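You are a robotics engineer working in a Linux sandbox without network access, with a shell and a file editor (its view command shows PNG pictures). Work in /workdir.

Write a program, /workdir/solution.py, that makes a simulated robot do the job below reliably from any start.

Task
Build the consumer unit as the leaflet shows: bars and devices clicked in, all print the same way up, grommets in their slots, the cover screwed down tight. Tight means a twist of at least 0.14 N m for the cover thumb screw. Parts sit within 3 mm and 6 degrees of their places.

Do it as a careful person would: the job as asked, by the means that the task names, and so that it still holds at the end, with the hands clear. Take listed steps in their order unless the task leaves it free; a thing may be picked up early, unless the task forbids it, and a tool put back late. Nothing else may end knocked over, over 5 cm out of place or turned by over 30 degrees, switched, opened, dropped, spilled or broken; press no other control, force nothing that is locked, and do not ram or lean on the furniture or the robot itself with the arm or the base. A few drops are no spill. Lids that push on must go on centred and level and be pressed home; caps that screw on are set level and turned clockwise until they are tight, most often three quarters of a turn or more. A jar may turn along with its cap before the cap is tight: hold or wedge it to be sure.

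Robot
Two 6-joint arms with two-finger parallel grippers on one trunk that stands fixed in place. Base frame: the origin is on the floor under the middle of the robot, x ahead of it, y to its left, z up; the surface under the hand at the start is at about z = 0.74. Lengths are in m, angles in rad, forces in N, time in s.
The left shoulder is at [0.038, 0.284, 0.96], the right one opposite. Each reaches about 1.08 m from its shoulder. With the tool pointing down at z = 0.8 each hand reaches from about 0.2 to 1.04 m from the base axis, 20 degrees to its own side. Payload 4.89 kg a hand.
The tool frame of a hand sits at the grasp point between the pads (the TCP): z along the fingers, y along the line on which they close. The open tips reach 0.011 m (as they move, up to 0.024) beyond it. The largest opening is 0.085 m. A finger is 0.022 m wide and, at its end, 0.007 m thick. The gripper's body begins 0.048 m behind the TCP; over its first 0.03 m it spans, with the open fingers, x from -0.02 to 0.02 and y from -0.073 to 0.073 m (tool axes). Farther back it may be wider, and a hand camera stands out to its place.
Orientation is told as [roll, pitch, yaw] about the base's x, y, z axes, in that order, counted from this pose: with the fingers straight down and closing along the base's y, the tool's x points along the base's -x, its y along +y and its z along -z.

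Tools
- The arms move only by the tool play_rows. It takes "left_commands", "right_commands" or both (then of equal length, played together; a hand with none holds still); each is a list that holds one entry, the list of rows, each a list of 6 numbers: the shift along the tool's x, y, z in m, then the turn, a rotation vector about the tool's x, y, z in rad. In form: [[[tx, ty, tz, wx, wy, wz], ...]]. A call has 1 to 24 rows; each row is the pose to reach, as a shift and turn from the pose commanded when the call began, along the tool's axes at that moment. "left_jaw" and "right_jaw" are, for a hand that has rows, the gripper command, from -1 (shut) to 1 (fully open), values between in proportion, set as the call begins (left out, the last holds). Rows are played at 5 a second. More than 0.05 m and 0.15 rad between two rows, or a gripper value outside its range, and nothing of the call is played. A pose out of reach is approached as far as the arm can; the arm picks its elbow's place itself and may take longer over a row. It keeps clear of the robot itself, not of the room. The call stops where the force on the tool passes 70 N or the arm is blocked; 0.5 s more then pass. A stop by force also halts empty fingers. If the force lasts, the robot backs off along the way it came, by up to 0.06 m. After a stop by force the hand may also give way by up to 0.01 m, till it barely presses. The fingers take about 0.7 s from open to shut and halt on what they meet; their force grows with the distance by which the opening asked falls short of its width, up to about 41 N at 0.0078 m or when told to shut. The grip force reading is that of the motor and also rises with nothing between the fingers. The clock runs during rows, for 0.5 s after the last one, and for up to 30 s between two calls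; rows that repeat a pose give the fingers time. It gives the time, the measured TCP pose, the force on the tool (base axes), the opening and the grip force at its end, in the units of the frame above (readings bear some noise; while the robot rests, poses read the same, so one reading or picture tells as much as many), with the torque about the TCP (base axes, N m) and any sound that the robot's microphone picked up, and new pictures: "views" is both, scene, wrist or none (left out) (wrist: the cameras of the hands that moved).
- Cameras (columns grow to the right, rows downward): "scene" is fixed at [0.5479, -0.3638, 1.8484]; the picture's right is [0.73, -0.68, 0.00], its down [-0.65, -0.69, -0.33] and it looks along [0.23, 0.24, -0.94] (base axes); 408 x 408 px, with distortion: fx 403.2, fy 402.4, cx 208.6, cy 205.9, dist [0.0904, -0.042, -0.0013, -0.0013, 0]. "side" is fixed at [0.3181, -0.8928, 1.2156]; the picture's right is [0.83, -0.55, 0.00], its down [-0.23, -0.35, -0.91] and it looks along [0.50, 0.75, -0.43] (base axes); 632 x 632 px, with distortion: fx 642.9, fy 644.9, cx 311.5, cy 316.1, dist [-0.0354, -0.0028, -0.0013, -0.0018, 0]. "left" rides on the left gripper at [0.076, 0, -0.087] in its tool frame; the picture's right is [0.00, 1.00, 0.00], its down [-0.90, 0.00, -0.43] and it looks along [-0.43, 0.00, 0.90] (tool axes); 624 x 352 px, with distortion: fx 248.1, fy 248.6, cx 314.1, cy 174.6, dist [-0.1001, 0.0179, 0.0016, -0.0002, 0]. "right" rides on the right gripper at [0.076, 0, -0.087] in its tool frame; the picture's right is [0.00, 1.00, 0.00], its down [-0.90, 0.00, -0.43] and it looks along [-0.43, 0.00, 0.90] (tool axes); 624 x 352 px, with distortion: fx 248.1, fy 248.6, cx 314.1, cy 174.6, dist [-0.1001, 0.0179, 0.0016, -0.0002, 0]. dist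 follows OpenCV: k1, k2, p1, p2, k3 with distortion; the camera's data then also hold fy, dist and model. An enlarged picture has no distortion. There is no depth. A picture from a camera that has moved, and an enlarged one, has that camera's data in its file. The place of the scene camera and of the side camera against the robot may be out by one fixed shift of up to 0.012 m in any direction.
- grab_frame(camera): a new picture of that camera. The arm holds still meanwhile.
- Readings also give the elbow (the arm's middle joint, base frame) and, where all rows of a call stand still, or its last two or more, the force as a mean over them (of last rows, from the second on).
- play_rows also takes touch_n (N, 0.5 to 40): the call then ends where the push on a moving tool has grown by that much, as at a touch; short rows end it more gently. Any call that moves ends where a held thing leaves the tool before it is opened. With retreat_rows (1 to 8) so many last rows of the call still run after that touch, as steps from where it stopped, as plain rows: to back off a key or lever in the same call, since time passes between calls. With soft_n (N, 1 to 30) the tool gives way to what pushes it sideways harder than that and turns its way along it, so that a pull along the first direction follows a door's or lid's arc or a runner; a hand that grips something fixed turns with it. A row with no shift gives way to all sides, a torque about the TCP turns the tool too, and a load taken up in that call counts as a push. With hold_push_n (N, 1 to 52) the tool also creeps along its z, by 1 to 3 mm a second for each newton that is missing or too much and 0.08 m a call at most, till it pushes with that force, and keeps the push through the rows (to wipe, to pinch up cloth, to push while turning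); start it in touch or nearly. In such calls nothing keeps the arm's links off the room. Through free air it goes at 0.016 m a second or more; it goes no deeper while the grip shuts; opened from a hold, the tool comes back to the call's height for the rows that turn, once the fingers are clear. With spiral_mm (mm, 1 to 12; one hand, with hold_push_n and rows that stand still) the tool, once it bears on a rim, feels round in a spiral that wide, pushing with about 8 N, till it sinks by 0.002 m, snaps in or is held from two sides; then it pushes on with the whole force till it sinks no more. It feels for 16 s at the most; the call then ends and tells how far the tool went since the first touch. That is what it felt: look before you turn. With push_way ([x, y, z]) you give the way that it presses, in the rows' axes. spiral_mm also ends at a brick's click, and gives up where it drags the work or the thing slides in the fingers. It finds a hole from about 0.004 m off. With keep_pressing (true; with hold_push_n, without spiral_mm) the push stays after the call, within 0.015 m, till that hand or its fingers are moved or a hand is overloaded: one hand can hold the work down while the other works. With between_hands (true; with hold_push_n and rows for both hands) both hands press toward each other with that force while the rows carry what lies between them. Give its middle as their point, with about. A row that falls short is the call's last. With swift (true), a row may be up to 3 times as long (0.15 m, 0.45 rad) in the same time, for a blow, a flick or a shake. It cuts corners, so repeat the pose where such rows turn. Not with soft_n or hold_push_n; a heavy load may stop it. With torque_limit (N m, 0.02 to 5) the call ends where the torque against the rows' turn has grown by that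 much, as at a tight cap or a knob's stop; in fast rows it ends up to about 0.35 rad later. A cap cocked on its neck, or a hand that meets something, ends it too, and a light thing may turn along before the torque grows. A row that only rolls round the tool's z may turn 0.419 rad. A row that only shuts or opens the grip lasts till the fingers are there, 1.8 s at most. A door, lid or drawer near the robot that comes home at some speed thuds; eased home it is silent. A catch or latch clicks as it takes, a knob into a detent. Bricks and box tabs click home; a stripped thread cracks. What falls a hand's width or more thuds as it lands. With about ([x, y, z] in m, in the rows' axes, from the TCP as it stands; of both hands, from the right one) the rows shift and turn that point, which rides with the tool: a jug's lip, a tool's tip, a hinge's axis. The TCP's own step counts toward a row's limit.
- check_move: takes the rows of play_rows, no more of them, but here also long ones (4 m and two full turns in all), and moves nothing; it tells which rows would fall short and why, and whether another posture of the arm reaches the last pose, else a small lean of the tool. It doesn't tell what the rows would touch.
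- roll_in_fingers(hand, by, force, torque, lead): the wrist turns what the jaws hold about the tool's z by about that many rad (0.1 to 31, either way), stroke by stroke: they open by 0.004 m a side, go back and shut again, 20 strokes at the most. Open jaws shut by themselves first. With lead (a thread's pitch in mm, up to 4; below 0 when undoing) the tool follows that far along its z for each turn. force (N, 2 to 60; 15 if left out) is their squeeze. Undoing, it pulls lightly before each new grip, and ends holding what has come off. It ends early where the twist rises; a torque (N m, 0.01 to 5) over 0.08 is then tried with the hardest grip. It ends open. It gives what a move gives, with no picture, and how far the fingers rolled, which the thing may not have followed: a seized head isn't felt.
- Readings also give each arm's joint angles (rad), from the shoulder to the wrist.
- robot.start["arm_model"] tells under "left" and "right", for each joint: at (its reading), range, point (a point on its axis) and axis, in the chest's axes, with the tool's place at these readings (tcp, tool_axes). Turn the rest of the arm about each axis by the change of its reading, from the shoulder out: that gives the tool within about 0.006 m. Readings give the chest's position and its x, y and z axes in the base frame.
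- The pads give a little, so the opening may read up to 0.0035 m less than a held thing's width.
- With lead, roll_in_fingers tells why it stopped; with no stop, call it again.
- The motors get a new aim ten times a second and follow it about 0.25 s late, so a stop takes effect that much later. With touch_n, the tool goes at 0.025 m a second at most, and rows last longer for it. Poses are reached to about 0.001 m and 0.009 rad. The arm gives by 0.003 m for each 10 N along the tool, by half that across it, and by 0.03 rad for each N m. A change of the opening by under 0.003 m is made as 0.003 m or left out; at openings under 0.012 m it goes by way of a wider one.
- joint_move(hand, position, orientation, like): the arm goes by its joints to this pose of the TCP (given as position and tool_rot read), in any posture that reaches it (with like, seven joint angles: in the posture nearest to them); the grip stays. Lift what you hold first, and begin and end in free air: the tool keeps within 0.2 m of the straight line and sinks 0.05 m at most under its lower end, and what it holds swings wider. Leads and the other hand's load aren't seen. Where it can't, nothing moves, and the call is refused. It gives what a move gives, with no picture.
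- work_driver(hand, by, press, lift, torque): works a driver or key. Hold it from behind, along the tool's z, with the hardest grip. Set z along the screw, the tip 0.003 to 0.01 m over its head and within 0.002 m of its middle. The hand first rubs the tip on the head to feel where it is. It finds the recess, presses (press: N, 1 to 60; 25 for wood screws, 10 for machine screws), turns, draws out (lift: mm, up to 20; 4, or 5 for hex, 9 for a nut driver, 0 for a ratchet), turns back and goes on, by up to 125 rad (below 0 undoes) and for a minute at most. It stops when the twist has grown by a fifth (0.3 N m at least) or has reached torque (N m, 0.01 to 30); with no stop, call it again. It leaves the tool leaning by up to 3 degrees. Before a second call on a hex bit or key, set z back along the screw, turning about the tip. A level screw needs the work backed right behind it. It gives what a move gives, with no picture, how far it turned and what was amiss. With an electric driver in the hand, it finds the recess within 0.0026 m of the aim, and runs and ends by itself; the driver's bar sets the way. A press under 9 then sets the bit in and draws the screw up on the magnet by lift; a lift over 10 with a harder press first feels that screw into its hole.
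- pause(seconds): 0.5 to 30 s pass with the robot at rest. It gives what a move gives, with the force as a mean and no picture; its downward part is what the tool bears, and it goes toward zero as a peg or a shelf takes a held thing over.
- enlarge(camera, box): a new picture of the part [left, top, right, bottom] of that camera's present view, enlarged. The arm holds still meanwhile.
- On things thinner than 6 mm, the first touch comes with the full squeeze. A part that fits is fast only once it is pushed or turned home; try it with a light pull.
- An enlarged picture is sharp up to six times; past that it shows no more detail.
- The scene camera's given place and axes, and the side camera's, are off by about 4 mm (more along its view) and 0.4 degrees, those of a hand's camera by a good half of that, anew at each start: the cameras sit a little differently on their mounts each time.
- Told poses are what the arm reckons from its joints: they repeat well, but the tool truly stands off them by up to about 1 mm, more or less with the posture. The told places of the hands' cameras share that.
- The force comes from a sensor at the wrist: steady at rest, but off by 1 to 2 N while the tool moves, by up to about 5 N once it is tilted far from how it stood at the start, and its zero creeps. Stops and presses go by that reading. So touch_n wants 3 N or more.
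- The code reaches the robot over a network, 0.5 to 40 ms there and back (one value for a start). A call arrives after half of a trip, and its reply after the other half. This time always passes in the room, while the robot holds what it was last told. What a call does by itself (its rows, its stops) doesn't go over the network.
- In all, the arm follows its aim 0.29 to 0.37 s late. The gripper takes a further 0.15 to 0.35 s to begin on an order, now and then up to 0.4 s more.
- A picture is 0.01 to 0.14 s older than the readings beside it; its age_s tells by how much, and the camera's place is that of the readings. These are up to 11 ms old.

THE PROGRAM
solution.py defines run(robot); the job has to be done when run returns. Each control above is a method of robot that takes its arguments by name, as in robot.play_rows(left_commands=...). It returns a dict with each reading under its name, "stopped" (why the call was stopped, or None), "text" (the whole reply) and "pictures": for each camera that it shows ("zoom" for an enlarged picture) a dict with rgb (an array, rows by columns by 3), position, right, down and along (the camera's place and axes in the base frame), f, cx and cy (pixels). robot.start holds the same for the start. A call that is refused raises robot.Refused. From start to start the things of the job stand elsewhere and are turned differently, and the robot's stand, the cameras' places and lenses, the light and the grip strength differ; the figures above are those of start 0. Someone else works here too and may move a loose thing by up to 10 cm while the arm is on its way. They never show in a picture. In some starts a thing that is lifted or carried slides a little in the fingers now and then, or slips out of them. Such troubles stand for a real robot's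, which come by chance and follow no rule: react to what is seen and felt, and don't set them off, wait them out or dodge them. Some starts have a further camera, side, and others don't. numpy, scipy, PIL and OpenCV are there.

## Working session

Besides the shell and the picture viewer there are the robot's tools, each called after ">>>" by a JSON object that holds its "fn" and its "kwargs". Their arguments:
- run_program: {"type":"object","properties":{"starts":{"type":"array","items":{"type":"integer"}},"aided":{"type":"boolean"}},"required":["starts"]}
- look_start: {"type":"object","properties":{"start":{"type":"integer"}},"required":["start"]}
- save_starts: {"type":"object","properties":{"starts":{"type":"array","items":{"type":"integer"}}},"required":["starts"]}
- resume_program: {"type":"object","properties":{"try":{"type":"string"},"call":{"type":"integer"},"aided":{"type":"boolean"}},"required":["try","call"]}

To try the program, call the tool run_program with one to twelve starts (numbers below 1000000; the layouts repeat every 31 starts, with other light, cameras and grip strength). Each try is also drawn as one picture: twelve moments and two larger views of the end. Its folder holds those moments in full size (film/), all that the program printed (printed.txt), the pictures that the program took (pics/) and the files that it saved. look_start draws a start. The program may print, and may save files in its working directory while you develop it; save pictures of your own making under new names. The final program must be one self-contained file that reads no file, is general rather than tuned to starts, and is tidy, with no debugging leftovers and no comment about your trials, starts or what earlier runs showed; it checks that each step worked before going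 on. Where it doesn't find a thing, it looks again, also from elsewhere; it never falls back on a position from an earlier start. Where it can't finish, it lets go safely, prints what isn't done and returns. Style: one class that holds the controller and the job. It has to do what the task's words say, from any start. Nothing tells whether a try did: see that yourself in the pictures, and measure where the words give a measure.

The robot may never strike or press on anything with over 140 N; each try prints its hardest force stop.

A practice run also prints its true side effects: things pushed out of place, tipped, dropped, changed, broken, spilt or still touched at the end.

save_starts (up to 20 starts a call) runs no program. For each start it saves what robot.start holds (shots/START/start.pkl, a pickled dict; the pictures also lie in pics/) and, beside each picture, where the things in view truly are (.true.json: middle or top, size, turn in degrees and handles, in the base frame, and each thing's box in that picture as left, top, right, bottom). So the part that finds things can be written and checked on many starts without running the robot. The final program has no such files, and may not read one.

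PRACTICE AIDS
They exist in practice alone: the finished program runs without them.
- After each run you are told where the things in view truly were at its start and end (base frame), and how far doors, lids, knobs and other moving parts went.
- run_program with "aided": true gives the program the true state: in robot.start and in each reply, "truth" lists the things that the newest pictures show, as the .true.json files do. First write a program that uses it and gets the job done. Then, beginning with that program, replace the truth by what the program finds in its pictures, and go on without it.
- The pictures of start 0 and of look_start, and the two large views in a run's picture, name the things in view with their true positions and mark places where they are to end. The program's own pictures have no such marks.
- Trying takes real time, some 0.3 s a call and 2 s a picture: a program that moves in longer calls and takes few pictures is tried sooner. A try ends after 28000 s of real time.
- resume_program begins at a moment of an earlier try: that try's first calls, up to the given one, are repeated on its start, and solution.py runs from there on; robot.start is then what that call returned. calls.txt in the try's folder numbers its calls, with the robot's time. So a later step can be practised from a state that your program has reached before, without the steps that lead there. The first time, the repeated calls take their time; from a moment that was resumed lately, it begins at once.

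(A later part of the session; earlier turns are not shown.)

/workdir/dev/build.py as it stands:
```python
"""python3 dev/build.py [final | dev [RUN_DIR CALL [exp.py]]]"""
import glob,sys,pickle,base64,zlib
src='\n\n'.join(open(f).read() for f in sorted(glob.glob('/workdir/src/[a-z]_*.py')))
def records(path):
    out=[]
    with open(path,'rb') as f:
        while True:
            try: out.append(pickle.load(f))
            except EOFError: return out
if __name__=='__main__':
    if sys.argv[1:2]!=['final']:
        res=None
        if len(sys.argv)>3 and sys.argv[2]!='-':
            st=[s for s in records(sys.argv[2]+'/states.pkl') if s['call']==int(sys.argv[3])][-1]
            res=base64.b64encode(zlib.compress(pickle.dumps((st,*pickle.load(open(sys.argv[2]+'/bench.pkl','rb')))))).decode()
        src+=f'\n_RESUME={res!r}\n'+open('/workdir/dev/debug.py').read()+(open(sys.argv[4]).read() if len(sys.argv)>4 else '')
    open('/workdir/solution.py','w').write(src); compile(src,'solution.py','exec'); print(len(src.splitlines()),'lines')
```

>>> {"fn": "run_program", "kwargs": {"starts": [93,94,96,97,98,99,101,103], "aided": true}}

```text
start 93: the program ran to its end; ended at 2067 s after 1124 calls; force stops 0; side effects: none; picture: runs/022_start93/film.png
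truly, at the start (base frame, m): consumer unit case middle [0.846, -0.007, 0.767], turned -90.0 degrees; cable entry grommet middle [0.68, 0.428, 0.754], turned -22.0 degrees; cable entry grommet middle [0.671, 0.288, 0.754], turned 132.0 degrees; cable entry grommet middle [0.612, 0.06, 0.754], turned -50.0 degrees; consumer unit cover middle [0.841, 0.303, 0.751], turned -106.0 degrees; main isolator middle [1.0, -0.438, 0.758], turned -128.0 degrees; residual current device middle [0.64, -0.264, 0.758], turned 28.0 degrees; red plug-on breaker middle [0.949, -0.314, 0.777], turned -81.0 degrees; yellow plug-on breaker middle [0.822, -0.392, 0.777], turned -84.0 degrees; blue plug-on breaker middle [0.8, -0.225, 0.777], turned -90.0 degrees; blue plug-on breaker middle [0.763, -0.326, 0.777], turned -97.0 degrees; green plug-on breaker middle [0.927, -0.253, 0.777], turned -71.0 degrees; green plug-on breaker middle [0.791, -0.277, 0.777], turned -88.0 degrees; grey way blank middle [0.672, -0.123, 0.749], turned 4.0 degrees; grey way blank middle [0.763, -0.53, 0.749], turned 18.0 degrees; blue neutral bar middle [0.711, -0.421, 0.747], turned -179.0 degrees
truly, at the end (base frame, m): consumer unit case middle [0.825, -0.01, 0.767], turned -90.0 degrees; cable entry grommet middle [0.738, -0.071, 0.78], turned 91.0 degrees; cable entry grommet middle [0.736, 0.049, 0.78], turned 90.0 degrees; cable entry grommet middle [0.737, -0.011, 0.78], turned -90.0 degrees; consumer unit cover middle [0.826, -0.01, 0.797], turned -90.0 degrees; main isolator middle [1.0, -0.438, 0.758], turned -128.0 degrees; residual current device middle [0.64, -0.264, 0.758], turned 28.0 degrees; red plug-on breaker middle [0.949, -0.314, 0.777], turned -81.0 degrees; yellow plug-on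 breaker middle [0.822, -0.392, 0.777], turned -84.0 degrees; blue plug-on breaker middle [0.661, 0.01, 0.777], turned 140.0 degrees; blue plug-on breaker middle [0.763, -0.326, 0.777], turned -97.0 degrees; green plug-on breaker middle [0.691, -0.035, 0.777], turned 140.0 degrees; green plug-on breaker middle [0.791, -0.277, 0.777], turned -88.0 degrees; grey way blank middle [0.672, -0.123, 0.749], turned 4.0 degrees; grey way blank middle [0.763, -0.53, 0.749], turned 18.0 degrees; blue neutral bar middle [0.711, -0.421, 0.747], turned -179.0 degrees
44 the grommet slipped in the fingers.
97 the grommet slipped in the fingers.
160 the grommet slipped in the fingers.
263 the grommet slipped in the fingers.
309 the grommet slipped in the fingers.
404 the cover slipped in the fingers.
481 the screw slipped in the fingers.
527 the screw slipped in the fingers.
seated 6 troubles 16 real 2296

start 94: the program did not end by itself; ended at 1711 s after 931 calls; force stops 0; side effects: cu screw1 on the floor; picture: runs/022_start94/film.png
truly, at the start (base frame, m): consumer unit case middle [0.85, 0.03, 0.767], turned -90.0 degrees; cable entry grommet middle [0.761, 0.217, 0.754], turned -100.0 degrees; cable entry grommet middle [0.733, 0.398, 0.754], turned -148.0 degrees; cable entry grommet middle [0.62, 0.344, 0.754], turned 51.0 degrees; consumer unit cover middle [0.914, 0.376, 0.751], turned -84.0 degrees; main isolator middle [1.014, -0.298, 0.758], turned 94.0 degrees; residual current device middle [0.639, -0.04, 0.758], turned 2.0 degrees; red plug-on breaker middle [0.923, -0.194, 0.777], turned -106.0 degrees; yellow plug-on breaker middle [0.721, -0.381, 0.777], turned -109.0 degrees; blue plug-on breaker middle [0.904, -0.141, 0.777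], turned -95.0 degrees; blue plug-on breaker middle [0.789, -0.298, 0.777], turned -93.0 degrees; green plug-on breaker middle [0.913, -0.29, 0.777], turned -105.0 degrees; green plug-on breaker middle [0.8, -0.151, 0.777], turned -79.0 degrees; grey way blank middle [0.826, -0.453, 0.749], turned 73.0 degrees; grey way blank middle [0.646, -0.293, 0.749], turned -77.0 degrees; blue neutral bar middle [0.798, -0.21, 0.747], turned -166.0 degrees
truly, at the end (base frame, m): consumer unit case middle [0.821, 0.02, 0.767], turned -90.0 degrees; cable entry grommet middle [0.733, 0.02, 0.78], turned 90.0 degrees; cable entry grommet middle [0.733, 0.08, 0.78], turned 90.0 degrees; cable entry grommet middle [0.733, -0.04, 0.78], turned 90.0 degrees; consumer unit cover middle [0.821, 0.02, 0.797], turned -90.0 degrees; main isolator middle [1.014, -0.298, 0.758], turned 94.0 degrees; residual current device middle [0.639, -0.04, 0.758], turned 2.0 degrees; red plug-on breaker middle [0.923, -0.194, 0.777], turned -106.0 degrees; yellow plug-on breaker middle [0.721, -0.381, 0.777], turned -109.0 degrees; blue plug-on breaker middle [0.904, -0.141, 0.777], turned -95.0 degrees; blue plug-on breaker middle [0.789, -0.298, 0.777], turned -93.0 degrees; green plug-on breaker middle [0.913, -0.29, 0.777], turned -105.0 degrees; green plug-on breaker middle [0.8, -0.151, 0.777], turned -79.0 degrees; grey way blank middle [0.826, -0.453, 0.749], turned 73.0 degrees; grey way blank middle [0.646, -0.293, 0.749], turned -77.0 degrees; blue neutral bar middle [0.798, -0.21, 0.747], turned -166.0 degrees
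44 the grommet slipped in the fingers.
98 the grommet slipped in the fingers.
165 the grommet slipped in the fingers.
236 there was no way to take the grommet.
281 the grommet slipped in the fingers.
320 there was no way to take the grommet.
415 the cover slipped in the fingers.
483 the screw slipped in the fingers.

start 96: the program ran to its end; ended at 2559 s after 1330 calls; force stops 0; side effects: none; picture: runs/022_start96/film.png
truly, at the start (base frame, m): consumer unit case middle [0.853, 0.14, 0.767], turned -93.0 degrees; cable entry grommet middle [0.694, 0.399, 0.754], turned 58.0 degrees; cable entry grommet middle [0.724, 0.25, 0.754], turned -14.0 degrees; cable entry grommet middle [0.632, 0.142, 0.754], turned 38.0 degrees; consumer unit cover middle [0.879, 0.456, 0.751], turned 10.0 degrees; main isolator middle [0.96, -0.325, 0.758], turned -7.0 degrees; residual current device middle [0.799, -0.352, 0.758], turned 152.0 degrees; red plug-on breaker middle [0.99, -0.159, 0.777], turned -110.0 degrees; yellow plug-on breaker middle [0.652, -0.208, 0.777], turned -74.0 degrees; blue plug-on breaker middle [0.798, -0.058, 0.777], turned -81.0 degrees; blue plug-on breaker middle [0.779, -0.233, 0.777], turned -99.0 degrees; green plug-on breaker middle [0.793, -0.179, 0.777], turned -83.0 degrees; green plug-on breaker middle [0.772, -0.127, 0.777], turned -87.0 degrees; grey way blank middle [0.94, -0.068, 0.773], turned -115.0 degrees; grey way blank middle [0.667, 0.006, 0.749], turned -167.0 degrees; blue neutral bar middle [0.624, -0.086, 0.747], turned 88.0 degrees
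truly, at the end (base frame, m): consumer unit case middle [0.804, 0.159, 0.767], turned -93.0 degrees; cable entry grommet middle [0.712, 0.104, 0.78], turned 87.0 degrees; cable entry grommet middle [0.716, 0.164, 0.78], turned -93.0 degrees; cable entry grommet middle [0.773, 0.21, 0.756], turned 76.0 degrees; consumer unit cover middle [0.804, 0.158, 0.797], turned -93.0 degrees; main isolator middle [0.96, -0.325, 0.758], turned -7.0 degrees; residual current device middle [0.799, -0.352, 0.758], turned 152.0 degrees; red plug-on breaker middle [0.99, -0.159, 0.777], turned -110.0 degrees; yellow plug-on breaker middle [0.652, -0.208, 0.777], turned -74.0 degrees; blue plug-on breaker middle [0.711, 0.399, 0.777], turned 0.0 degrees; blue plug-on breaker middle [0.779, -0.233, 0.777], turned -99.0 degrees; green plug-on breaker middle [0.793, -0.179, 0.777], turned -83.0 degrees; green plug-on breaker middle [0.772, -0.127, 0.777], turned -87.0 degrees; grey way blank middle [0.691, -0.314, 0.773], turned -80.0 degrees; grey way blank middle [0.667, 0.006, 0.749], turned -167.0 degrees; blue neutral bar middle [0.624, -0.086, 0.747], turned 88.0 degrees
44 the grommet slipped in the fingers.
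106 the grommet slipped in the fingers.
168 the grommet slipped in the fingers.
260 the finger tips cannot reach the part.
345 the grommet slipped in the fingers.
475 the grommet does not go into its seat.
557 the grommet is upside down.
704 the cover slipped in the fingers.
seated 6 troubles 14 real 2937

start 97: the program ran to its end; ended at 2652 s after 1222 calls; force stops 1, the hardest at 77 N; side effects: none; picture: runs/022_start97/film.png
truly, at the start (base frame, m): consumer unit case middle [0.856, -0.014, 0.767], turned 95.0 degrees; cable entry grommet middle [0.635, 0.317, 0.754], turned 80.0 degrees; cable entry grommet middle [0.67, 0.009, 0.754], turned 150.0 degrees; cable entry grommet middle [0.718, -0.029, 0.754], turned -84.0 degrees; consumer unit cover middle [0.782, 0.348, 0.751], turned -88.0 degrees; main isolator middle [0.7, -0.476, 0.758], turned -137.0 degrees; residual current device middle [0.965, -0.492, 0.758], turned 172.0 degrees; red plug-on breaker middle [0.778, -0.239, 0.777], turned -83.0 degrees; yellow plug-on breaker middle [0.866, -0.308, 0.777], turned -100.0 degrees; blue plug-on breaker middle [0.931, -0.21, 0.777], turned -83.0 degrees; blue plug-on breaker middle [0.75, -0.374, 0.777], turned -105.0 degrees; green plug-on breaker middle [0.886, -0.369, 0.777], turned -72.0 degrees; green plug-on breaker middle [0.769, -0.318, 0.777], turned -91.0 degrees; grey way blank middle [0.648, -0.104, 0.749], turned 9.0 degrees; grey way blank middle [0.671, -0.237, 0.749], turned -115.0 degrees; blue neutral bar middle [0.592, -0.204, 0.747], turned -89.0 degrees
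truly, at the end (base frame, m): consumer unit case middle [0.799, -0.023, 0.767], turned 96.0 degrees; cable entry grommet middle [0.734, 0.062, 0.751], turned 17.0 degrees; cable entry grommet middle [0.893, -0.073, 0.78], turned -84.0 degrees; cable entry grommet middle [0.888, -0.014, 0.78], turned -84.0 degrees; consumer unit cover middle [0.782, 0.348, 0.751], turned -88.0 degrees; main isolator middle [0.7, -0.476, 0.758], turned -137.0 degrees; residual current device middle [0.965, -0.492, 0.758], turned 172.0 degrees; red plug-on breaker middle [0.778, -0.239, 0.777], turned -83.0 degrees; yellow plug-on breaker middle [0.866, -0.308, 0.777], turned -100.0 degrees; blue plug-on breaker middle [0.931, -0.21, 0.777], turned -83.0 degrees; blue plug-on breaker middle [0.75, -0.374, 0.777], turned -105.0 degrees; green plug-on breaker middle [0.886, -0.369, 0.777], turned -72.0 degrees; green plug-on breaker middle [0.769, -0.318, 0.777], turned -91.0 degrees; grey way blank middle [0.648, -0.104, 0.749], turned 9.0 degrees; grey way blank middle [0.671, -0.237, 0.749], turned -115.0 degrees; blue neutral bar middle [0.592, -0.204, 0.747], turned -89.0 degrees
44 the grommet slipped in the fingers.
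89 the grommet slipped in the fingers.
137 there was no way to take the grommet.
211 the grommet is not found.
264 the grommet is not where it was.
342 the grommet slipped in the fingers.
418 the grommet is not found.
468 the grommet is not found.
1222 Not done:
seated 2 troubles 27 real 3235

start 98: the program ran to its end; ended at 1493 s after 820 calls; force stops 0; side effects: none; picture: runs/022_start98/film.png
truly, at the start (base frame, m): consumer unit case middle [0.855, 0.092, 0.767], turned -84.0 degrees; cable entry grommet middle [0.644, 0.516, 0.754], turned 178.0 degrees; cable entry grommet middle [0.701, 0.096, 0.754], turned -102.0 degrees; cable entry grommet middle [0.738, 0.273, 0.754], turned -40.0 degrees; consumer unit cover middle [0.87, 0.484, 0.751], turned 95.0 degrees; main isolator middle [0.993, -0.3, 0.758], turned -96.0 degrees; residual current device middle [0.734, -0.006, 0.758], turned 3.0 degrees; red plug-on breaker middle [0.885, -0.207, 0.777], turned -75.0 degrees; yellow plug-on breaker middle [0.829, -0.317, 0.777], turned -122.0 degrees; blue plug-on breaker middle [0.852, -0.098, 0.777], turned -73.0 degrees; blue plug-on breaker middle [0.766, -0.238, 0.777], turned -70.0 degrees; green plug-on breaker middle [0.878, -0.253, 0.777], turned -93.0 degrees; green plug-on breaker middle [0.767, -0.177, 0.777], turned -97.0 degrees; grey way blank middle [0.974, -0.165, 0.749], turned 84.0 degrees; grey way blank middle [0.624, -0.255, 0.749], turned -156.0 degrees; blue neutral bar middle [0.687, -0.115, 0.747], turned 41.0 degrees
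truly, at the end (base frame, m): consumer unit case middle [0.806, 0.192, 0.767], turned -84.0 degrees; cable entry grommet middle [0.725, 0.122, 0.78], turned 96.0 degrees; cable entry grommet middle [0.719, 0.182, 0.78], turned 96.0 degrees; cable entry grommet middle [0.712, 0.242, 0.78], turned -84.0 degrees; consumer unit cover middle [0.806, 0.192, 0.797], turned -84.0 degrees; main isolator middle [0.993, -0.3, 0.758], turned -96.0 degrees; residual current device middle [0.663, -0.354, 0.758], turned 20.0 degrees; red plug-on breaker middle [0.885, -0.207, 0.777], turned -75.0 degrees; yellow plug-on breaker middle [0.829, -0.317, 0.777], turned -122.0 degrees; blue plug-on breaker middle [0.852, -0.098, 0.777], turned -73.0 degrees; blue plug-on breaker middle [0.766, -0.238, 0.777], turned -70.0 degrees; green plug-on breaker middle [0.878, -0.253, 0.777], turned -93.0 degrees; green plug-on breaker middle [0.767, -0.177, 0.777], turned -97.0 degrees; grey way blank middle [0.974, -0.165, 0.749], turned 84.0 degrees; grey way blank middle [0.624, -0.255, 0.749], turned -156.0 degrees; blue neutral bar middle [0.687, -0.115, 0.747], turned 41.0 degrees
46 the grommet slipped in the fingers.
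100 the grommet slipped in the fingers.
175 the grommet slipped in the fingers.
245 the grommet slipped in the fingers.
307 the grommet slipped in the fingers.
369 the grommet is upside down.
515 the cover slipped in the fingers.
576 the screw slipped in the fingers.
seated 6 troubles 11 real 1729

start 99: the program ran to its end; ended at 4907 s after 2812 calls; force stops 0; side effects: none; picture: runs/022_start99/film.png
truly, at the start (base frame, m): consumer unit case middle [0.903, 0.141, 0.767], turned -96.0 degrees; cable entry grommet middle [0.722, 0.555, 0.754], turned -168.0 degrees; cable entry grommet middle [0.773, 0.332, 0.754], turned 39.0 degrees; cable entry grommet middle [0.717, 0.43, 0.754], turned -137.0 degrees; consumer unit cover middle [0.905, 0.444, 0.751], turned -91.0 degrees; main isolator middle [0.728, -0.383, 0.758], turned 24.0 degrees; residual current device middle [0.834, -0.048, 0.777], turned -78.0 degrees; red plug-on breaker middle [1.008, -0.141, 0.777], turned -59.0 degrees; yellow plug-on breaker middle [0.793, -0.275, 0.777], turned -87.0 degrees; blue plug-on breaker middle [0.961, -0.07, 0.777], turned -108.0 degrees; blue plug-on breaker middle [0.819, -0.21, 0.777], turned -66.0 degrees; green plug-on breaker middle [1.048, -0.216, 0.777], turned -67.0 degrees; green plug-on breaker middle [0.813, -0.126, 0.777], turned -63.0 degrees; grey way blank middle [0.696, 0.155, 0.749], turned 90.0 degrees; grey way blank middle [0.697, -0.126, 0.749], turned 95.0 degrees; blue neutral bar middle [0.678, -0.267, 0.747], turned -43.0 degrees
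truly, at the end (base frame, m): consumer unit case middle [0.855, 0.268, 0.767], turned -95.0 degrees; cable entry grommet middle [0.765, 0.276, 0.797], turned 76.0 degrees; cable entry grommet middle [0.772, 0.335, 0.78], turned -95.0 degrees; cable entry grommet middle [0.761, 0.216, 0.78], turned 85.0 degrees; consumer unit cover middle [0.841, 0.52, 0.751], turned -4.0 degrees; main isolator middle [0.728, -0.383, 0.758], turned 24.0 degrees; residual current device middle [0.834, -0.048, 0.777], turned -78.0 degrees; red plug-on breaker middle [1.008, -0.141, 0.777], turned -59.0 degrees; yellow plug-on breaker middle [0.793, -0.275, 0.777], turned -87.0 degrees; blue plug-on breaker middle [0.961, -0.07, 0.777], turned -108.0 degrees; blue plug-on breaker middle [0.819, -0.21, 0.777], turned -66.0 degrees; green plug-on breaker middle [1.048, -0.216, 0.777], turned -67.0 degrees; green plug-on breaker middle [0.813, -0.126, 0.777], turned -63.0 degrees; grey way blank middle [0.696, 0.155, 0.749], turned 90.0 degrees; grey way blank middle [0.697, -0.126, 0.749], turned 95.0 degrees; blue neutral bar middle [0.678, -0.267, 0.747], turned -43.0 degrees
44 the grommet slipped in the fingers.
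98 the grommet slipped in the fingers.
148 the fingers met something on their way to the grommet.
224 the grommet slipped in the fingers.
326 the grommet is upside down.
483 the grommet slipped in the fingers.
618 the cover slipped in the fingers.
742 the cover does not go into its seat.
2812 Not done:
seated 3 troubles 27 real 5301

start 101: the program ran to its end; ended at 2620 s after 1246 calls; force stops 0; side effects: none; picture: runs/022_start101/film.png
truly, at the start (base frame, m): consumer unit case middle [0.85, 0.08, 0.767], turned -90.0 degrees; cable entry grommet middle [0.747, 0.28, 0.754], turned 173.0 degrees; cable entry grommet middle [0.637, 0.526, 0.754], turned 125.0 degrees; cable entry grommet middle [0.659, 0.312, 0.754], turned 154.0 degrees; consumer unit cover middle [0.839, 0.476, 0.751], turned -90.0 degrees; main isolator middle [1.068, -0.334, 0.758], turned -88.0 degrees; residual current device middle [0.664, 0.041, 0.758], turned -141.0 degrees; red plug-on breaker middle [0.883, -0.208, 0.777], turned -99.0 degrees; yellow plug-on breaker middle [0.793, -0.308, 0.777], turned -77.0 degrees; blue plug-on breaker middle [0.872, -0.093, 0.777], turned -96.0 degrees; blue plug-on breaker middle [0.697, -0.245, 0.777], turned -66.0 degrees; green plug-on breaker middle [0.975, -0.135, 0.777], turned -80.0 degrees; green plug-on breaker middle [0.736, -0.142, 0.777], turned -107.0 degrees; grey way blank middle [0.867, -0.159, 0.749], turned 89.0 degrees; grey way blank middle [0.632, -0.152, 0.749], turned 2.0 degrees; blue neutral bar middle [0.688, -0.072, 0.747], turned 28.0 degrees
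truly, at the end (base frame, m): consumer unit case middle [0.857, 0.151, 0.767], turned -104.0 degrees; cable entry grommet middle [0.786, 0.23, 0.78], turned 76.0 degrees; cable entry grommet middle [0.772, 0.171, 0.78], turned 76.0 degrees; cable entry grommet middle [0.839, 0.251, 0.752], turned 155.0 degrees; consumer unit cover middle [0.839, 0.476, 0.751], turned -90.0 degrees; main isolator middle [1.068, -0.334, 0.758], turned -88.0 degrees; residual current device middle [0.664, 0.041, 0.758], turned -141.0 degrees; red plug-on breaker middle [0.883, -0.208, 0.777], turned -99.0 degrees; yellow plug-on breaker middle [0.793, -0.308, 0.777], turned -77.0 degrees; blue plug-on breaker middle [0.872, -0.093, 0.777], turned -96.0 degrees; blue plug-on breaker middle [0.697, -0.245, 0.777], turned -66.0 degrees; green plug-on breaker middle [0.975, -0.135, 0.777], turned -80.0 degrees; green plug-on breaker middle [0.736, -0.142, 0.777], turned -107.0 degrees; grey way blank middle [0.867, -0.159, 0.749], turned 89.0 degrees; grey way blank middle [0.632, -0.152, 0.749], turned 2.0 degrees; blue neutral bar middle [0.688, -0.072, 0.747], turned 28.0 degrees
44 the grommet slipped in the fingers.
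89 the grommet slipped in the fingers.
158 the grommet slipped in the fingers.
207 there was no way to take the grommet.
254 there was no way to take the grommet.
302 there was no way to take the grommet.
370 the grommet is not found.
426 there was no way to take the grommet.
1246 Not done:
seated 2 troubles 27 real 3110

start 103: the program did not end by itself; ended at 3641 s after 1841 calls; force stops 0; side effects: none; picture: runs/022_start103/film.png
truly, at the start (base frame, m): consumer unit case middle [0.861, -0.013, 0.767], turned -94.0 degrees; cable entry grommet middle [0.628, 0.163, 0.754], turned 108.0 degrees; cable entry grommet middle [0.733, 0.161, 0.754], turned 143.0 degrees; cable entry grommet middle [0.739, -0.009, 0.754], turned -91.0 degrees; consumer unit cover middle [0.845, 0.332, 0.751], turned -89.0 degrees; main isolator middle [0.705, -0.521, 0.758], turned 31.0 degrees; residual current device middle [0.663, -0.402, 0.758], turned -72.0 degrees; red plug-on breaker middle [0.868, -0.307, 0.777], turned -101.0 degrees; yellow plug-on breaker middle [0.828, -0.412, 0.777], turned -79.0 degrees; blue plug-on breaker middle [0.934, -0.19, 0.777], turned -102.0 degrees; blue plug-on breaker middle [0.768, -0.346, 0.777], turned -87.0 degrees; green plug-on breaker middle [0.935, -0.377, 0.777], turned -90.0 degrees; green plug-on breaker middle [0.714, -0.27, 0.777], turned -85.0 degrees; grey way blank middle [0.672, -0.173, 0.749], turned -166.0 degrees; grey way blank middle [0.881, -0.526, 0.749], turned 160.0 degrees; blue neutral bar middle [0.7, -0.07, 0.747], turned 144.0 degrees
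truly, at the end (base frame, m): consumer unit case middle [0.841, -0.013, 0.767], turned -93.0 degrees; cable entry grommet middle [0.753, -0.008, 0.78], turned 87.0 degrees; cable entry grommet middle [0.757, 0.052, 0.78], turned -93.0 degrees; cable entry grommet middle [0.75, -0.068, 0.78], turned 87.0 degrees; consumer unit cover middle [0.842, -0.012, 0.797], turned -93.0 degrees; main isolator middle [0.705, -0.521, 0.758], turned 31.0 degrees; residual current device middle [0.663, -0.402, 0.758], turned -72.0 degrees; red plug-on breaker middle [0.868, -0.307, 0.777], turned -101.0 degrees; yellow plug-on breaker middle [0.828, -0.412, 0.777], turned -79.0 degrees; blue plug-on breaker middle [0.934, -0.19, 0.777], turned -102.0 degrees; blue plug-on breaker middle [0.768, -0.346, 0.777], turned -87.0 degrees; green plug-on breaker middle [0.935, -0.377, 0.777], turned -90.0 degrees; green plug-on breaker middle [0.714, -0.27, 0.777], turned -85.0 degrees; grey way blank middle [0.672, -0.173, 0.749], turned -166.0 degrees; grey way blank middle [0.881, -0.526, 0.749], turned 160.0 degrees; blue neutral bar middle [0.7, -0.07, 0.747], turned 144.0 degrees
44 the grommet slipped in the fingers.
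105 the grommet slipped in the fingers.
184 the grommet is upside down.
292 the grommet slipped in the fingers.
396 the grommet slipped in the fingers.
436 there was no way to take the grommet.
549 the cover slipped in the fingers.
596 there was no way to take the cover.
```

```bash
cd /workdir; for s in 94 103; do echo "--- $s"; tail -4 runs/022_start$s/log.txt | cut -c1-200; tail -3 runs/022_start$s/printed.txt | cut -c1-200; done; free -m; echo --- 96; grep -v -E " (held|case) #" runs/022_start96/log.txt | sed -n '/INJECT grommet/,/15 cover/p' | awk '$1>=160' | grep -v "feel calls 2 off \[[-0-9. ]* 3[01]\." | cut -c1-165 | head -70
```

```text
--- 94
 931   1711  hunt #328..332 screw last [565.2 125.7 742.1] True 38 s ['[779.9 77.0 789.3][145.0 -41.4 5.0]']
 931   1711 survey #314 90 s; missing [] case ['[822.1 20.1 740.0][0.0 0.0 -90.0]']
 931   1711 ==  17 screw real 1971
 931   1711  draw_out screw at [780.0 77.3 790.0]
320 there was no way to take the grommet.
415 the cover slipped in the fingers.
483 the screw slipped in the fingers.
--- 103
1841   3641  hunt #648..652 screw last [570.3 -75.7 743.0] True 30 s ['[807.6 85.9 793.2][-73.6 149.8 10.6]']
1841   3641 survey #634 68 s; missing [] case ['[841.1 -12.1 740.0][-0.0 0.0 -93.4]']
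1841   3641 ==  17 screw real 3933
1841   3641  draw_out screw at [807.4 85.7 793.9]
436 there was no way to take the grommet.
549 the cover slipped in the fingers.
596 there was no way to take the cover.
               total        used        free      shared  buff/cache   available
Mem:            3984         319        3707          13         163        3664
Swap:              0           0           0
--- 96
 162    313  confirm #60 grommet 0.78 
 165    318  grasp True w 0.0125 F [-0.2, 0.6, 0.5]
 167    321 INJECT grommet 5 11 [733.9 261.0 820.5]
 168    323 PRINT Looking again: the grommet slipped in the fingers.
 168    323 recover grommet w 0.0211 at [754.0 189.4 822.0]
 201    366  confirm #61 RCD 0.59 
 201    366  confirm #61 grommet -0.07 
 201    366  confirm #61 red breaker 0.56 
 201    366  confirm #61 yellow breaker 0.44 
 201    366  confirm #61 RCD 0.59 
 209    389   search RCD 0.04 0.65 [765.0 -334.6 759.4][112.9 -27.0 111.0] 15 s
 209    389  hunt #75..79 RCD last [798.2 -351.8 757.8] True 33 s ['[765.0 -334.6 759.4][112.9 -27.0 111.0]']
 218    415   search grommet 0.04 0.66 [759.9 232.0 751.0][75.3 59.6 -66.0] 7 s
 218    415  hunt #79..83 grommet last [754.0 189.4 822.0] True 26 s ['[724.2 250.3 740.0][-0.0 -0.0 -14.2]', '[759.9 232.0 751.0][75.3 59.6 -66.0]']
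 218    415  confirm #61 red breaker 0.57 
 228    445   search red breaker 0.04 0.66 [989.4 -159.5 740.5][-0.2 -0.4 -110.5] 10 s
 228    445  hunt #83..87 red breaker last [989.9 -158.8 777.1] True 34 s ['[989.4 -159.5 740.5][-0.2 -0.4 -110.5]']
 236    462   search yellow breaker 0.04 0.65 [650.4 -208.6 740.4][-0.6 -0.0 -73.6] 11 s
 236    462  hunt #87..91 yellow breaker last [651.1 -208.0 776.9] True 27 s ['[650.4 -208.6 740.4][-0.6 -0.0 -73.6]']
 236    462 survey #61 178 s; missing [] case ['[853.1 140.3 740.0][-0.0 -0.0 -93.0]']
 236    462 ==  3 grommet real 664
 236    462 move grommet left w 12 tilt 0 > 0 cost 2.0 final from [724.2 250.3 740.0] tip [0.0 0.0 11.0]
 239    479  confirm #91 grommet 0.78 
 242    484  confirm #92 grommet 0.83 
 245    489  grasp True w 0.0125 F [-0.2, -0.1, 0.4]
 255    506  feel calls 3 off [0.3 0.1 2.0] F [-0.3, 0.7, 0.6]
 256    508  push 8  [0.1 -0.1 0.0] F [-2.0, 0.8, 7.8] w 0.0125
 260    513  misfit [-0.2 0.2 -0.2][-0.3 -0.3 0.3] snapped False
 260    513 ==  4 grommet real 720
 260    513  draw_out grommet at [758.9 218.0 751.2]
 260    513 PRINT Looking again: the finger tips cannot reach the part.
 291    556  confirm #96 grommet 0.55 
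 291    556  confirm #96 red breaker 0.55 
 291    556  hunt #110..110 grommet last [759.3 217.8 751.2] True 0 s ['[759.7 220.2 768.0][-111.8 141.1 -0.0]']
 291    556  confirm #96 red breaker 0.54 
 299    573   search red breaker 0.04 0.7 [990.0 -159.5 740.0][-0.1 -0.8 -110.5] 17 s
 299    573  hunt #110..114 red breaker last [989.4 -158.7 777.4] True 32 s ['[989.6 -159.0 740.0][-0.0 -0.0 -110.6]']
 299    573 survey #96 83 s; missing [] case ['[853.2 140.7 740.0][-0.0 -0.0 -93.0]']
 299    573 ==  4 grommet real 806
 299    573 move grommet left w 32 tilt -45 > 45 cost 33.5  from [759.7 220.2 768.0] tip [0.0 7.2 17.8]
 302    592  confirm #114 grommet 0.55 [3.7 -1.3 0.0][0.0 0.0 -5.8]
 305    596  confirm #115 grommet 0.69 [0.2 -1.2 -0.0][0.0 -0.0 -2.1]
 308    601  grasp True w 0.032 F [-1.4, 0.8, -0.4]
 316    616  feel calls 2 off [-0.2 -0.1 3.7] F [-0.3, 0.3, 0.0]
 318    619 ==  4 grommet real 856
 318    619 move grommet left w 32 tilt -30 > 60 cost 12.1  from [685.2 385.2 746.1] tip [0.0 3.0 16.0]
 320    623  confirm #117 grommet 0.89 
 323    628  confirm #118 grommet 0.91 
 326    633  grasp True w 0.032 F [0.0, 0.3, 0.5]
 334    647 ==  4 grommet real 884
 334    647 move grommet left w 12 tilt 0 > 0 cost 2.0 final from [690.0 372.0 740.0] tip [0.0 0.0 11.0]
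 336    651  confirm #120 grommet 0.82 
 339    656  confirm #121 grommet 0.85 
 342    660  grasp True w 0.0125 F [-0.6, 0.2, 0.5]
 344    665 INJECT grommet 11 30 [718.0 337.9 776.1]
 345    666 PRINT Looking again: the grommet slipped in the fingers.
 345    666 recover grommet w 0.0211 at [724.9 311.8 786.3]
 378    709  confirm #122 yellow breaker 0.58 
 378    709  confirm #122 grommet -0.33 
 378    709  confirm #122 red breaker 0.54 
 378    709  confirm #122 yellow breaker 0.59 
 386    728   search yellow breaker 0.04 0.69 [650.8 -208.4 740.1][-0.4 -0.4 -73.6] 8 s
 386    728  hunt #136..140 yellow breaker last [651.0 -208.2 777.3] True 22 s ['[650.8 -208.4 740.1][-0.4 -0.4 -73.6]']
 386    728  hunt #140..140 grommet last [724.9 311.8 786.3] True 0 s ['[727.6 361.7 746.1][89.4 -11.7 -11.7]']
 394    744   search red breaker 0.04 0.69 [989.3 -159.5 739.7][-0.5 -0.4 -110.4] 9 s
 394    744  hunt #140..144 red breaker last [989.6 -158.7 776.9] True 20 s ['[989.3 -159.5 739.7][-0.5 -0.4 -110.4]']
 394    744 survey #122 95 s; missing [] case ['[853.5 140.7 740.0][-0.0 -0.0 -93.2]']
 394    744 ==  4 grommet real 1004
 394    744 move grommet left w 32 tilt -30 > 60 cost 12.8  from [727.6 361.7 746.1] tip [0.0 2.6 17.5]
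 397    762  confirm #144 grommet 0.79 
```

```bash
cd /workdir && cat > dev/lg.sh <<'E'
#!/bin/bash
# dev/lg.sh RUN FROM TO : compact log
awk -v a=$2 -v b=$3 '$1>=a && $1<=b' /workdir/runs/$1/log.txt | grep -v -E " (held|case) #| == | grasp True|survey #|recover |breaker|RCD|isolator|blank| bar " | grep -v -E "confirm #[0-9]+ [a-z]+ 0\.[789]" | sed -E 's/^ *([0-9]+) +[0-9]+ +/\1 /; s/Looking again: //; s/feel calls//' | cut -c1-${4:-140}
E
chmod +x dev/lg.sh; echo --- 96; dev/lg.sh 022_start96 476 640 | tail -32; echo --- 99; dev/lg.sh 022_start99 225 480 | tail -30
```

```text
--- 96
533 move grommet left w 12 tilt 0 > 0 cost 2.0 final from [690.3 371.1 740.0] tip [0.0 0.0 11.0]
551  2 off [0.1 0.1 30.8] F [-0.5, 0.6, 0.6]
556  2 off [-0.1 -0.2 6.9] F [0.1, 0.6, 0.7]
557 PRINT the grommet is upside down.
606 move grommet left w 32 tilt -30 > 60 cost 26.0  from [689.6 372.4 768.0] tip [0.0 6.0 16.8]
624 move grommet left w 32 tilt -30 > 60 cost 12.1  from [685.2 385.2 746.1] tip [0.0 3.0 16.0]
640 move grommet left w 12 tilt 0 > 0 cost 2.0 final from [690.0 372.0 740.0] tip [0.0 0.0 11.0]
--- 99
256 confirm #81 screw 0.6 
256 confirm #81 screw 0.57 
273 search grommet 0.04 0.7 [802.7 136.7 765.9][119.4 132.2 2.9] 8 s
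273 hunt #99..103 grommet last [815.5 148.8 833.2] True 31 s ['[746.2 457.3 746.1][38.4 103.7 103.7]', '[802.7 136.7 765.9][119.4 132.2 2.9]
273 confirm #81 screw 0.57 
273 hunt #103..103 screw last [731.2 70.4 749.9] True 1 s ['[730.5 70.0 749.9][107.5 33.5 -107.5]', '[738.8 -24.0 749.9][-32.6 85.6 32.6]']
273 confirm #81 screw 0.57 
273 hunt #103..103 screw last [738.2 -24.5 749.9] True 1 s ['[730.5 70.0 749.9][107.6 33.4 -107.6]', '[738.8 -24.0 749.9][-32.6 85.6 32.6]']
283 move grommet left w 32 tilt -30 > 60 cost 12.2  from [746.2 457.3 746.1] tip [0.0 3.0 16.0]
289 confirm #108 grommet 0.69 
302 move grommet left w 12 tilt 0 > 0 cost 2.0 final from [750.0 369.0 740.0] tip [0.0 0.0 11.0]
320  2 off [-0.5 0.4 30.2] F [-1.3, -0.7, 2.3]
325  2 off [0.1 -0.1 5.9] F [-1.6, -0.5, 2.4]
326 PRINT the grommet is upside down.
367 move grommet left w 32 tilt 60 > -30 cost 25.7  from [749.9 368.7 768.0] tip [0.0 -2.6 14.5]
370 confirm #130 grommet 0.68 
373 confirm #131 grommet 0.64 
383  2 off [0.3 -0.4 2.6] F [-0.9, -0.7, 1.3]
385 move grommet left w 32 tilt -30 > 60 cost 12.1  from [750.0 355.0 746.1] tip [0.0 3.0 16.0]
404 move grommet left w 12 tilt 0 > 0 cost 2.0 final from [750.0 369.0 740.0] tip [0.0 0.0 11.0]
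422  2 off [0.2 -0.4 24.5] F [-1.1, -1.2, 1.2]
427  2 off [0.6 -0.2 24.7] F [-1.6, -0.7, 2.0]
432  2 off [0.1 -0.4 3.5] F [-1.0, -0.2, 1.5]
433 push 8  [0.1 0.0 0.0] F [-2.4, 0.3, 7.4] w 0.0124
437 misfit [0.3 0.0 0.9][-2.3 -1.9 -1.1] snapped False
437 move grommet left w 32 tilt 48 > -45 cost 34.9  from [803.0 137.3 765.9] tip [0.0 -7.2 11.8]
442 confirm #144 grommet 0.67 
453  2 off [-0.2 -0.4 2.3] F [-1.1, 0.2, 2.1]
455 move grommet left w 32 tilt -30 > 60 cost 12.2  from [750.0 383.0 746.1] tip [0.0 3.0 16.0]
472 move grommet left w 12 tilt 0 > 0 cost 2.1 final from [750.0 369.0 740.0] tip [0.0 0.0 11.0]
```

```bash
cd /workdir && echo --- 96; dev/lg.sh 022_start96 640 830 | head -24; echo --- 99; dev/lg.sh 022_start99 480 800 | head -44
```

```text
--- 96
640 move grommet left w 12 tilt 0 > 0 cost 2.0 final from [690.0 372.0 740.0] tip [0.0 0.0 11.0]
657  2 off [-0.3 0.4 2.6] F [-0.6, 0.0, 0.9]
658 push 8  [0.1 0.0 0.0] F [-2.0, 1.1, 6.3] w 0.0125
662 misfit [0.4 0.2 -0.4][0.3 0.7 0.4] snapped False
662 move screw left w 20 tilt 15 > 15 cost 7.5  from [699.2 172.3 749.9] tip [-3.4 0.0 6.9]
668 confirm #219 screw 0.68 
681 move case left w 3 tilt 30 > 30 cost 0  from [854.2 140.9 740.0] tip [32.0 88.5 40.5]
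693 move cover left w 53 tilt 0 > 0 cost 1.5 final from [878.8 456.2 740.0] tip [0.0 0.0 12.0]
703 INJECT cover 19 24 [816.4 247.2 829.9]
704 PRINT the cover slipped in the fingers.
736 confirm #226 cover 0.21 
745 search cover 0.04 0.89 [813.3 234.0 786.1][0.1 -0.0 -81.0] 26 s
745 hunt #240..244 cover last [806.6 182.2 850.9] True 49 s ['[813.3 234.0 786.1][0.1 -0.0 -81.0]']
762 move cover left w 53 tilt 0 > 0 cost 1.4 final from [813.3 234.0 786.1] tip [0.0 0.0 12.0]
780  2 off [0.1 0.1 3.3] F [-0.3, 0.7, 0.3]
781 push 8  [0.2 -0.1 -0.1] F [-0.7, 0.9, 7.7] w 0.0534
785 misfit [0.7 0.2 0.9][0.2 0.1 0.0] snapped False
785 move screw left w 20 tilt -45 > 45 cost 17.0 final from [673.2 462.2 749.9] tip [1.1 0.0 7.1]
795 ! play_rows  stopped in row 8 (left hand): the held thing left the tool; the commanded pose is now the measured one
795 PRINT the screw slipped in the fingers.
828 confirm #259 screw -0.33 
828 hunt #273..273 screw last [785.8 482.3 767.4] True 1 s ['[642.5 -160.9 749.9][92.5 -50.6 92.5]', '[776.4 444.2 753.2][-128.3 -126.2 0.0]
--- 99
482 INJECT grommet 22 34 [788.9 254.8 821.7]
483 PRINT the grommet slipped in the fingers.
517 confirm #151 screw 0.58 
517 confirm #151 screw 0.59 
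517 confirm #151 grommet -0.2 
525 confirm #151 screw 0.59 
525 confirm #151 screw 0.58 
525 hunt #169..169 screw last [731.1 70.0 749.9] True 2 s ['[738.8 -24.2 749.9][-32.4 85.7 32.4]', '[730.4 69.6 749.9][107.7 33.3 -107.7]']
525 confirm #151 screw 0.59 
525 confirm #151 screw 0.58 
525 hunt #169..169 screw last [738.2 -24.7 749.9] True 1 s ['[738.8 -24.2 749.9][-32.4 85.7 32.4]', '[730.4 69.6 749.9][107.7 33.2 -107.7]']
525 hunt #169..169 grommet last [794.5 219.0 822.3] True 0 s ['[792.2 241.5 740.0][0.0 0.0 127.9]']
533 move grommet left w 12 tilt 30 > 30 cost 3.9 final from [792.2 241.5 740.0] tip [-2.5 0.0 11.7]
551  2 off [0.3 0.1 1.7] F [-1.5, 0.3, 2.8]
552 push 8  [0.1 0.0 0.0] F [-2.6, 0.6, 6.2] w 0.0124
556 misfit [0.3 -0.3 -0.2][0.0 -0.1 0.1] snapped False
556 move cover left w 53 tilt 0 > 0 cost 5.2  from [905.9 443.6 740.0] tip [15.0 0.0 12.0]
573  2 off [0.1 0.4 1.5] F [-0.9, 0.3, 1.4]
575 move screw right w 20 tilt 0 > 0 cost 6.5  from [730.4 69.6 749.9] tip [-6.0 0.0 13.0]
592 move case left w 3 tilt -15 > -15 cost 0  from [903.8 140.1 740.0] tip [-133.5 -33.0 40.1]
606 move cover left w 53 tilt 0 > 0 cost 1.5 final from [822.0 600.0 740.0] tip [0.0 0.0 12.0]
617 INJECT cover 29 59 [899.3 514.2 823.4]
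618 PRINT the cover slipped in the fingers.
651 confirm #189 cover 0.11 
651 confirm #189 cover 0.34 
660 search cover 0.04 0.79 [901.1 504.7 767.1][-9.3 4.0 34.8] 30 s
660 hunt #203..207 cover last [901.6 496.3 828.9] True 51 s ['[901.1 504.7 767.1][-9.3 4.0 34.8]']
677 move cover left w 53 tilt 10 > 0 cost 1.7 final from [901.1 504.7 767.1] tip [0.0 0.0 12.0]
696  2 off [-0.0 -0.1 26.2] F [-0.9, 0.2, 1.8]
701  2 off [-0.1 0.3 26.5] F [-0.8, -0.3, 1.3]
706  2 off [-0.7 -0.1 26.3] F [-0.7, -0.1, 1.7]
711  2 off [-0.1 -0.1 26.2] F [-1.0, -0.5, 0.9]
716  2 off [-0.0 0.3 26.3] F [-1.1, -0.3, 1.5]
721  2 off [0.5 -0.2 27.1] F [-1.0, -0.3, 1.7]
726  2 off [0.3 -0.3 27.6] F [-0.5, -0.2, 1.4]
731  2 off [-0.0 0.3 26.9] F [-1.0, -0.2, 1.0]
736  2 off [0.2 -0.3 27.0] F [-0.3, -0.4, 2.0]
741  2 off [-0.7 -0.2 27.4] F [-0.5, -0.1, 2.2]
742 PRINT the cover does not go into its seat.
750  2 off [0.6 0.2 2.4] F [-0.4, 0.3, 0.7]
791 move cover left w 53 tilt 0 > 0 cost 1.5 final from [855.9 552.6 740.0] tip [0.0 0.0 12.0]
```

```bash
cd /workdir && grep -E "^ *(437|556|66[0-9]|78[0-9]) .* case #" runs/022_start99/log.txt runs/022_start96/log.txt | cut -c1-110; grep -E "^ *(42[0-9]|43[0-9]) " runs/022_start99/log.txt | cut -c1-100
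```

```text
runs/022_start99/log.txt: 437    839  case #142 0.85 386 [-0.1 0.1 0.0][0.0 0.0 -0.0]
runs/022_start99/log.txt: 556   1092  case #177 0.8 232 [0.1 -0.2 0.1][-0.0 0.0 0.0]
runs/022_start96/log.txt: 662   1200  case #217 0.78 389 [0.5 -0.0 -0.1][-0.0 0.0 -0.0]
runs/022_start96/log.txt: 785   1448  case #256 0.65 298 [-0.1 0.2 -0.4][-0.0 -0.0 -0.2]
 422    818  feel calls 2 off [0.2 -0.4 24.5] F [-1.1, -1.2, 1.2]
 424    820  held #140 0.76 [0.1 0.3 -0.3][0.0 0.2 -0.0]
 424    820  case #140 0.85 325 [0.0 0.3 0.3][0.1 -0.0 0.0]
 427    824  feel calls 2 off [0.6 -0.2 24.7] F [-1.6, -0.7, 2.0]
 429    825  held #141 0.77 [0.0 -0.3 -0.2][0.0 -0.0 0.0]
 429    825  case #141 0.86 323 [-0.0 -0.0 0.3][0.1 0.0 -0.0]
 432    832  feel calls 2 off [0.1 -0.4 3.5] F [-1.0, -0.2, 1.5]
 433    834  push 8  [0.1 0.0 0.0] F [-2.4, 0.3, 7.4] w 0.0124
 437    839  case #142 0.85 386 [-0.1 0.1 0.0][0.0 0.0 -0.0]
 437    839  misfit [0.3 0.0 0.9][-2.3 -1.9 -1.1] snapped False
 437    839 ==  4 grommet real 1103
 437    839 move grommet left w 32 tilt 48 > -45 cost 34.9  from [803.0 137.3 765.9] tip [0.0 -7.2 1
 439    844  confirm #143 grommet 0.74 
```

```bash
cd /workdir && python3 dev/show.py 022_start99 142 143 177 145 -raw && python3 -c "
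from PIL import Image
i=Image.open('/workdir/tmp/v.png'); i.resize((i.width*3//4,i.height*3//4)).save('/workdir/tmp/v.png')"
```

```text
(no output)
```

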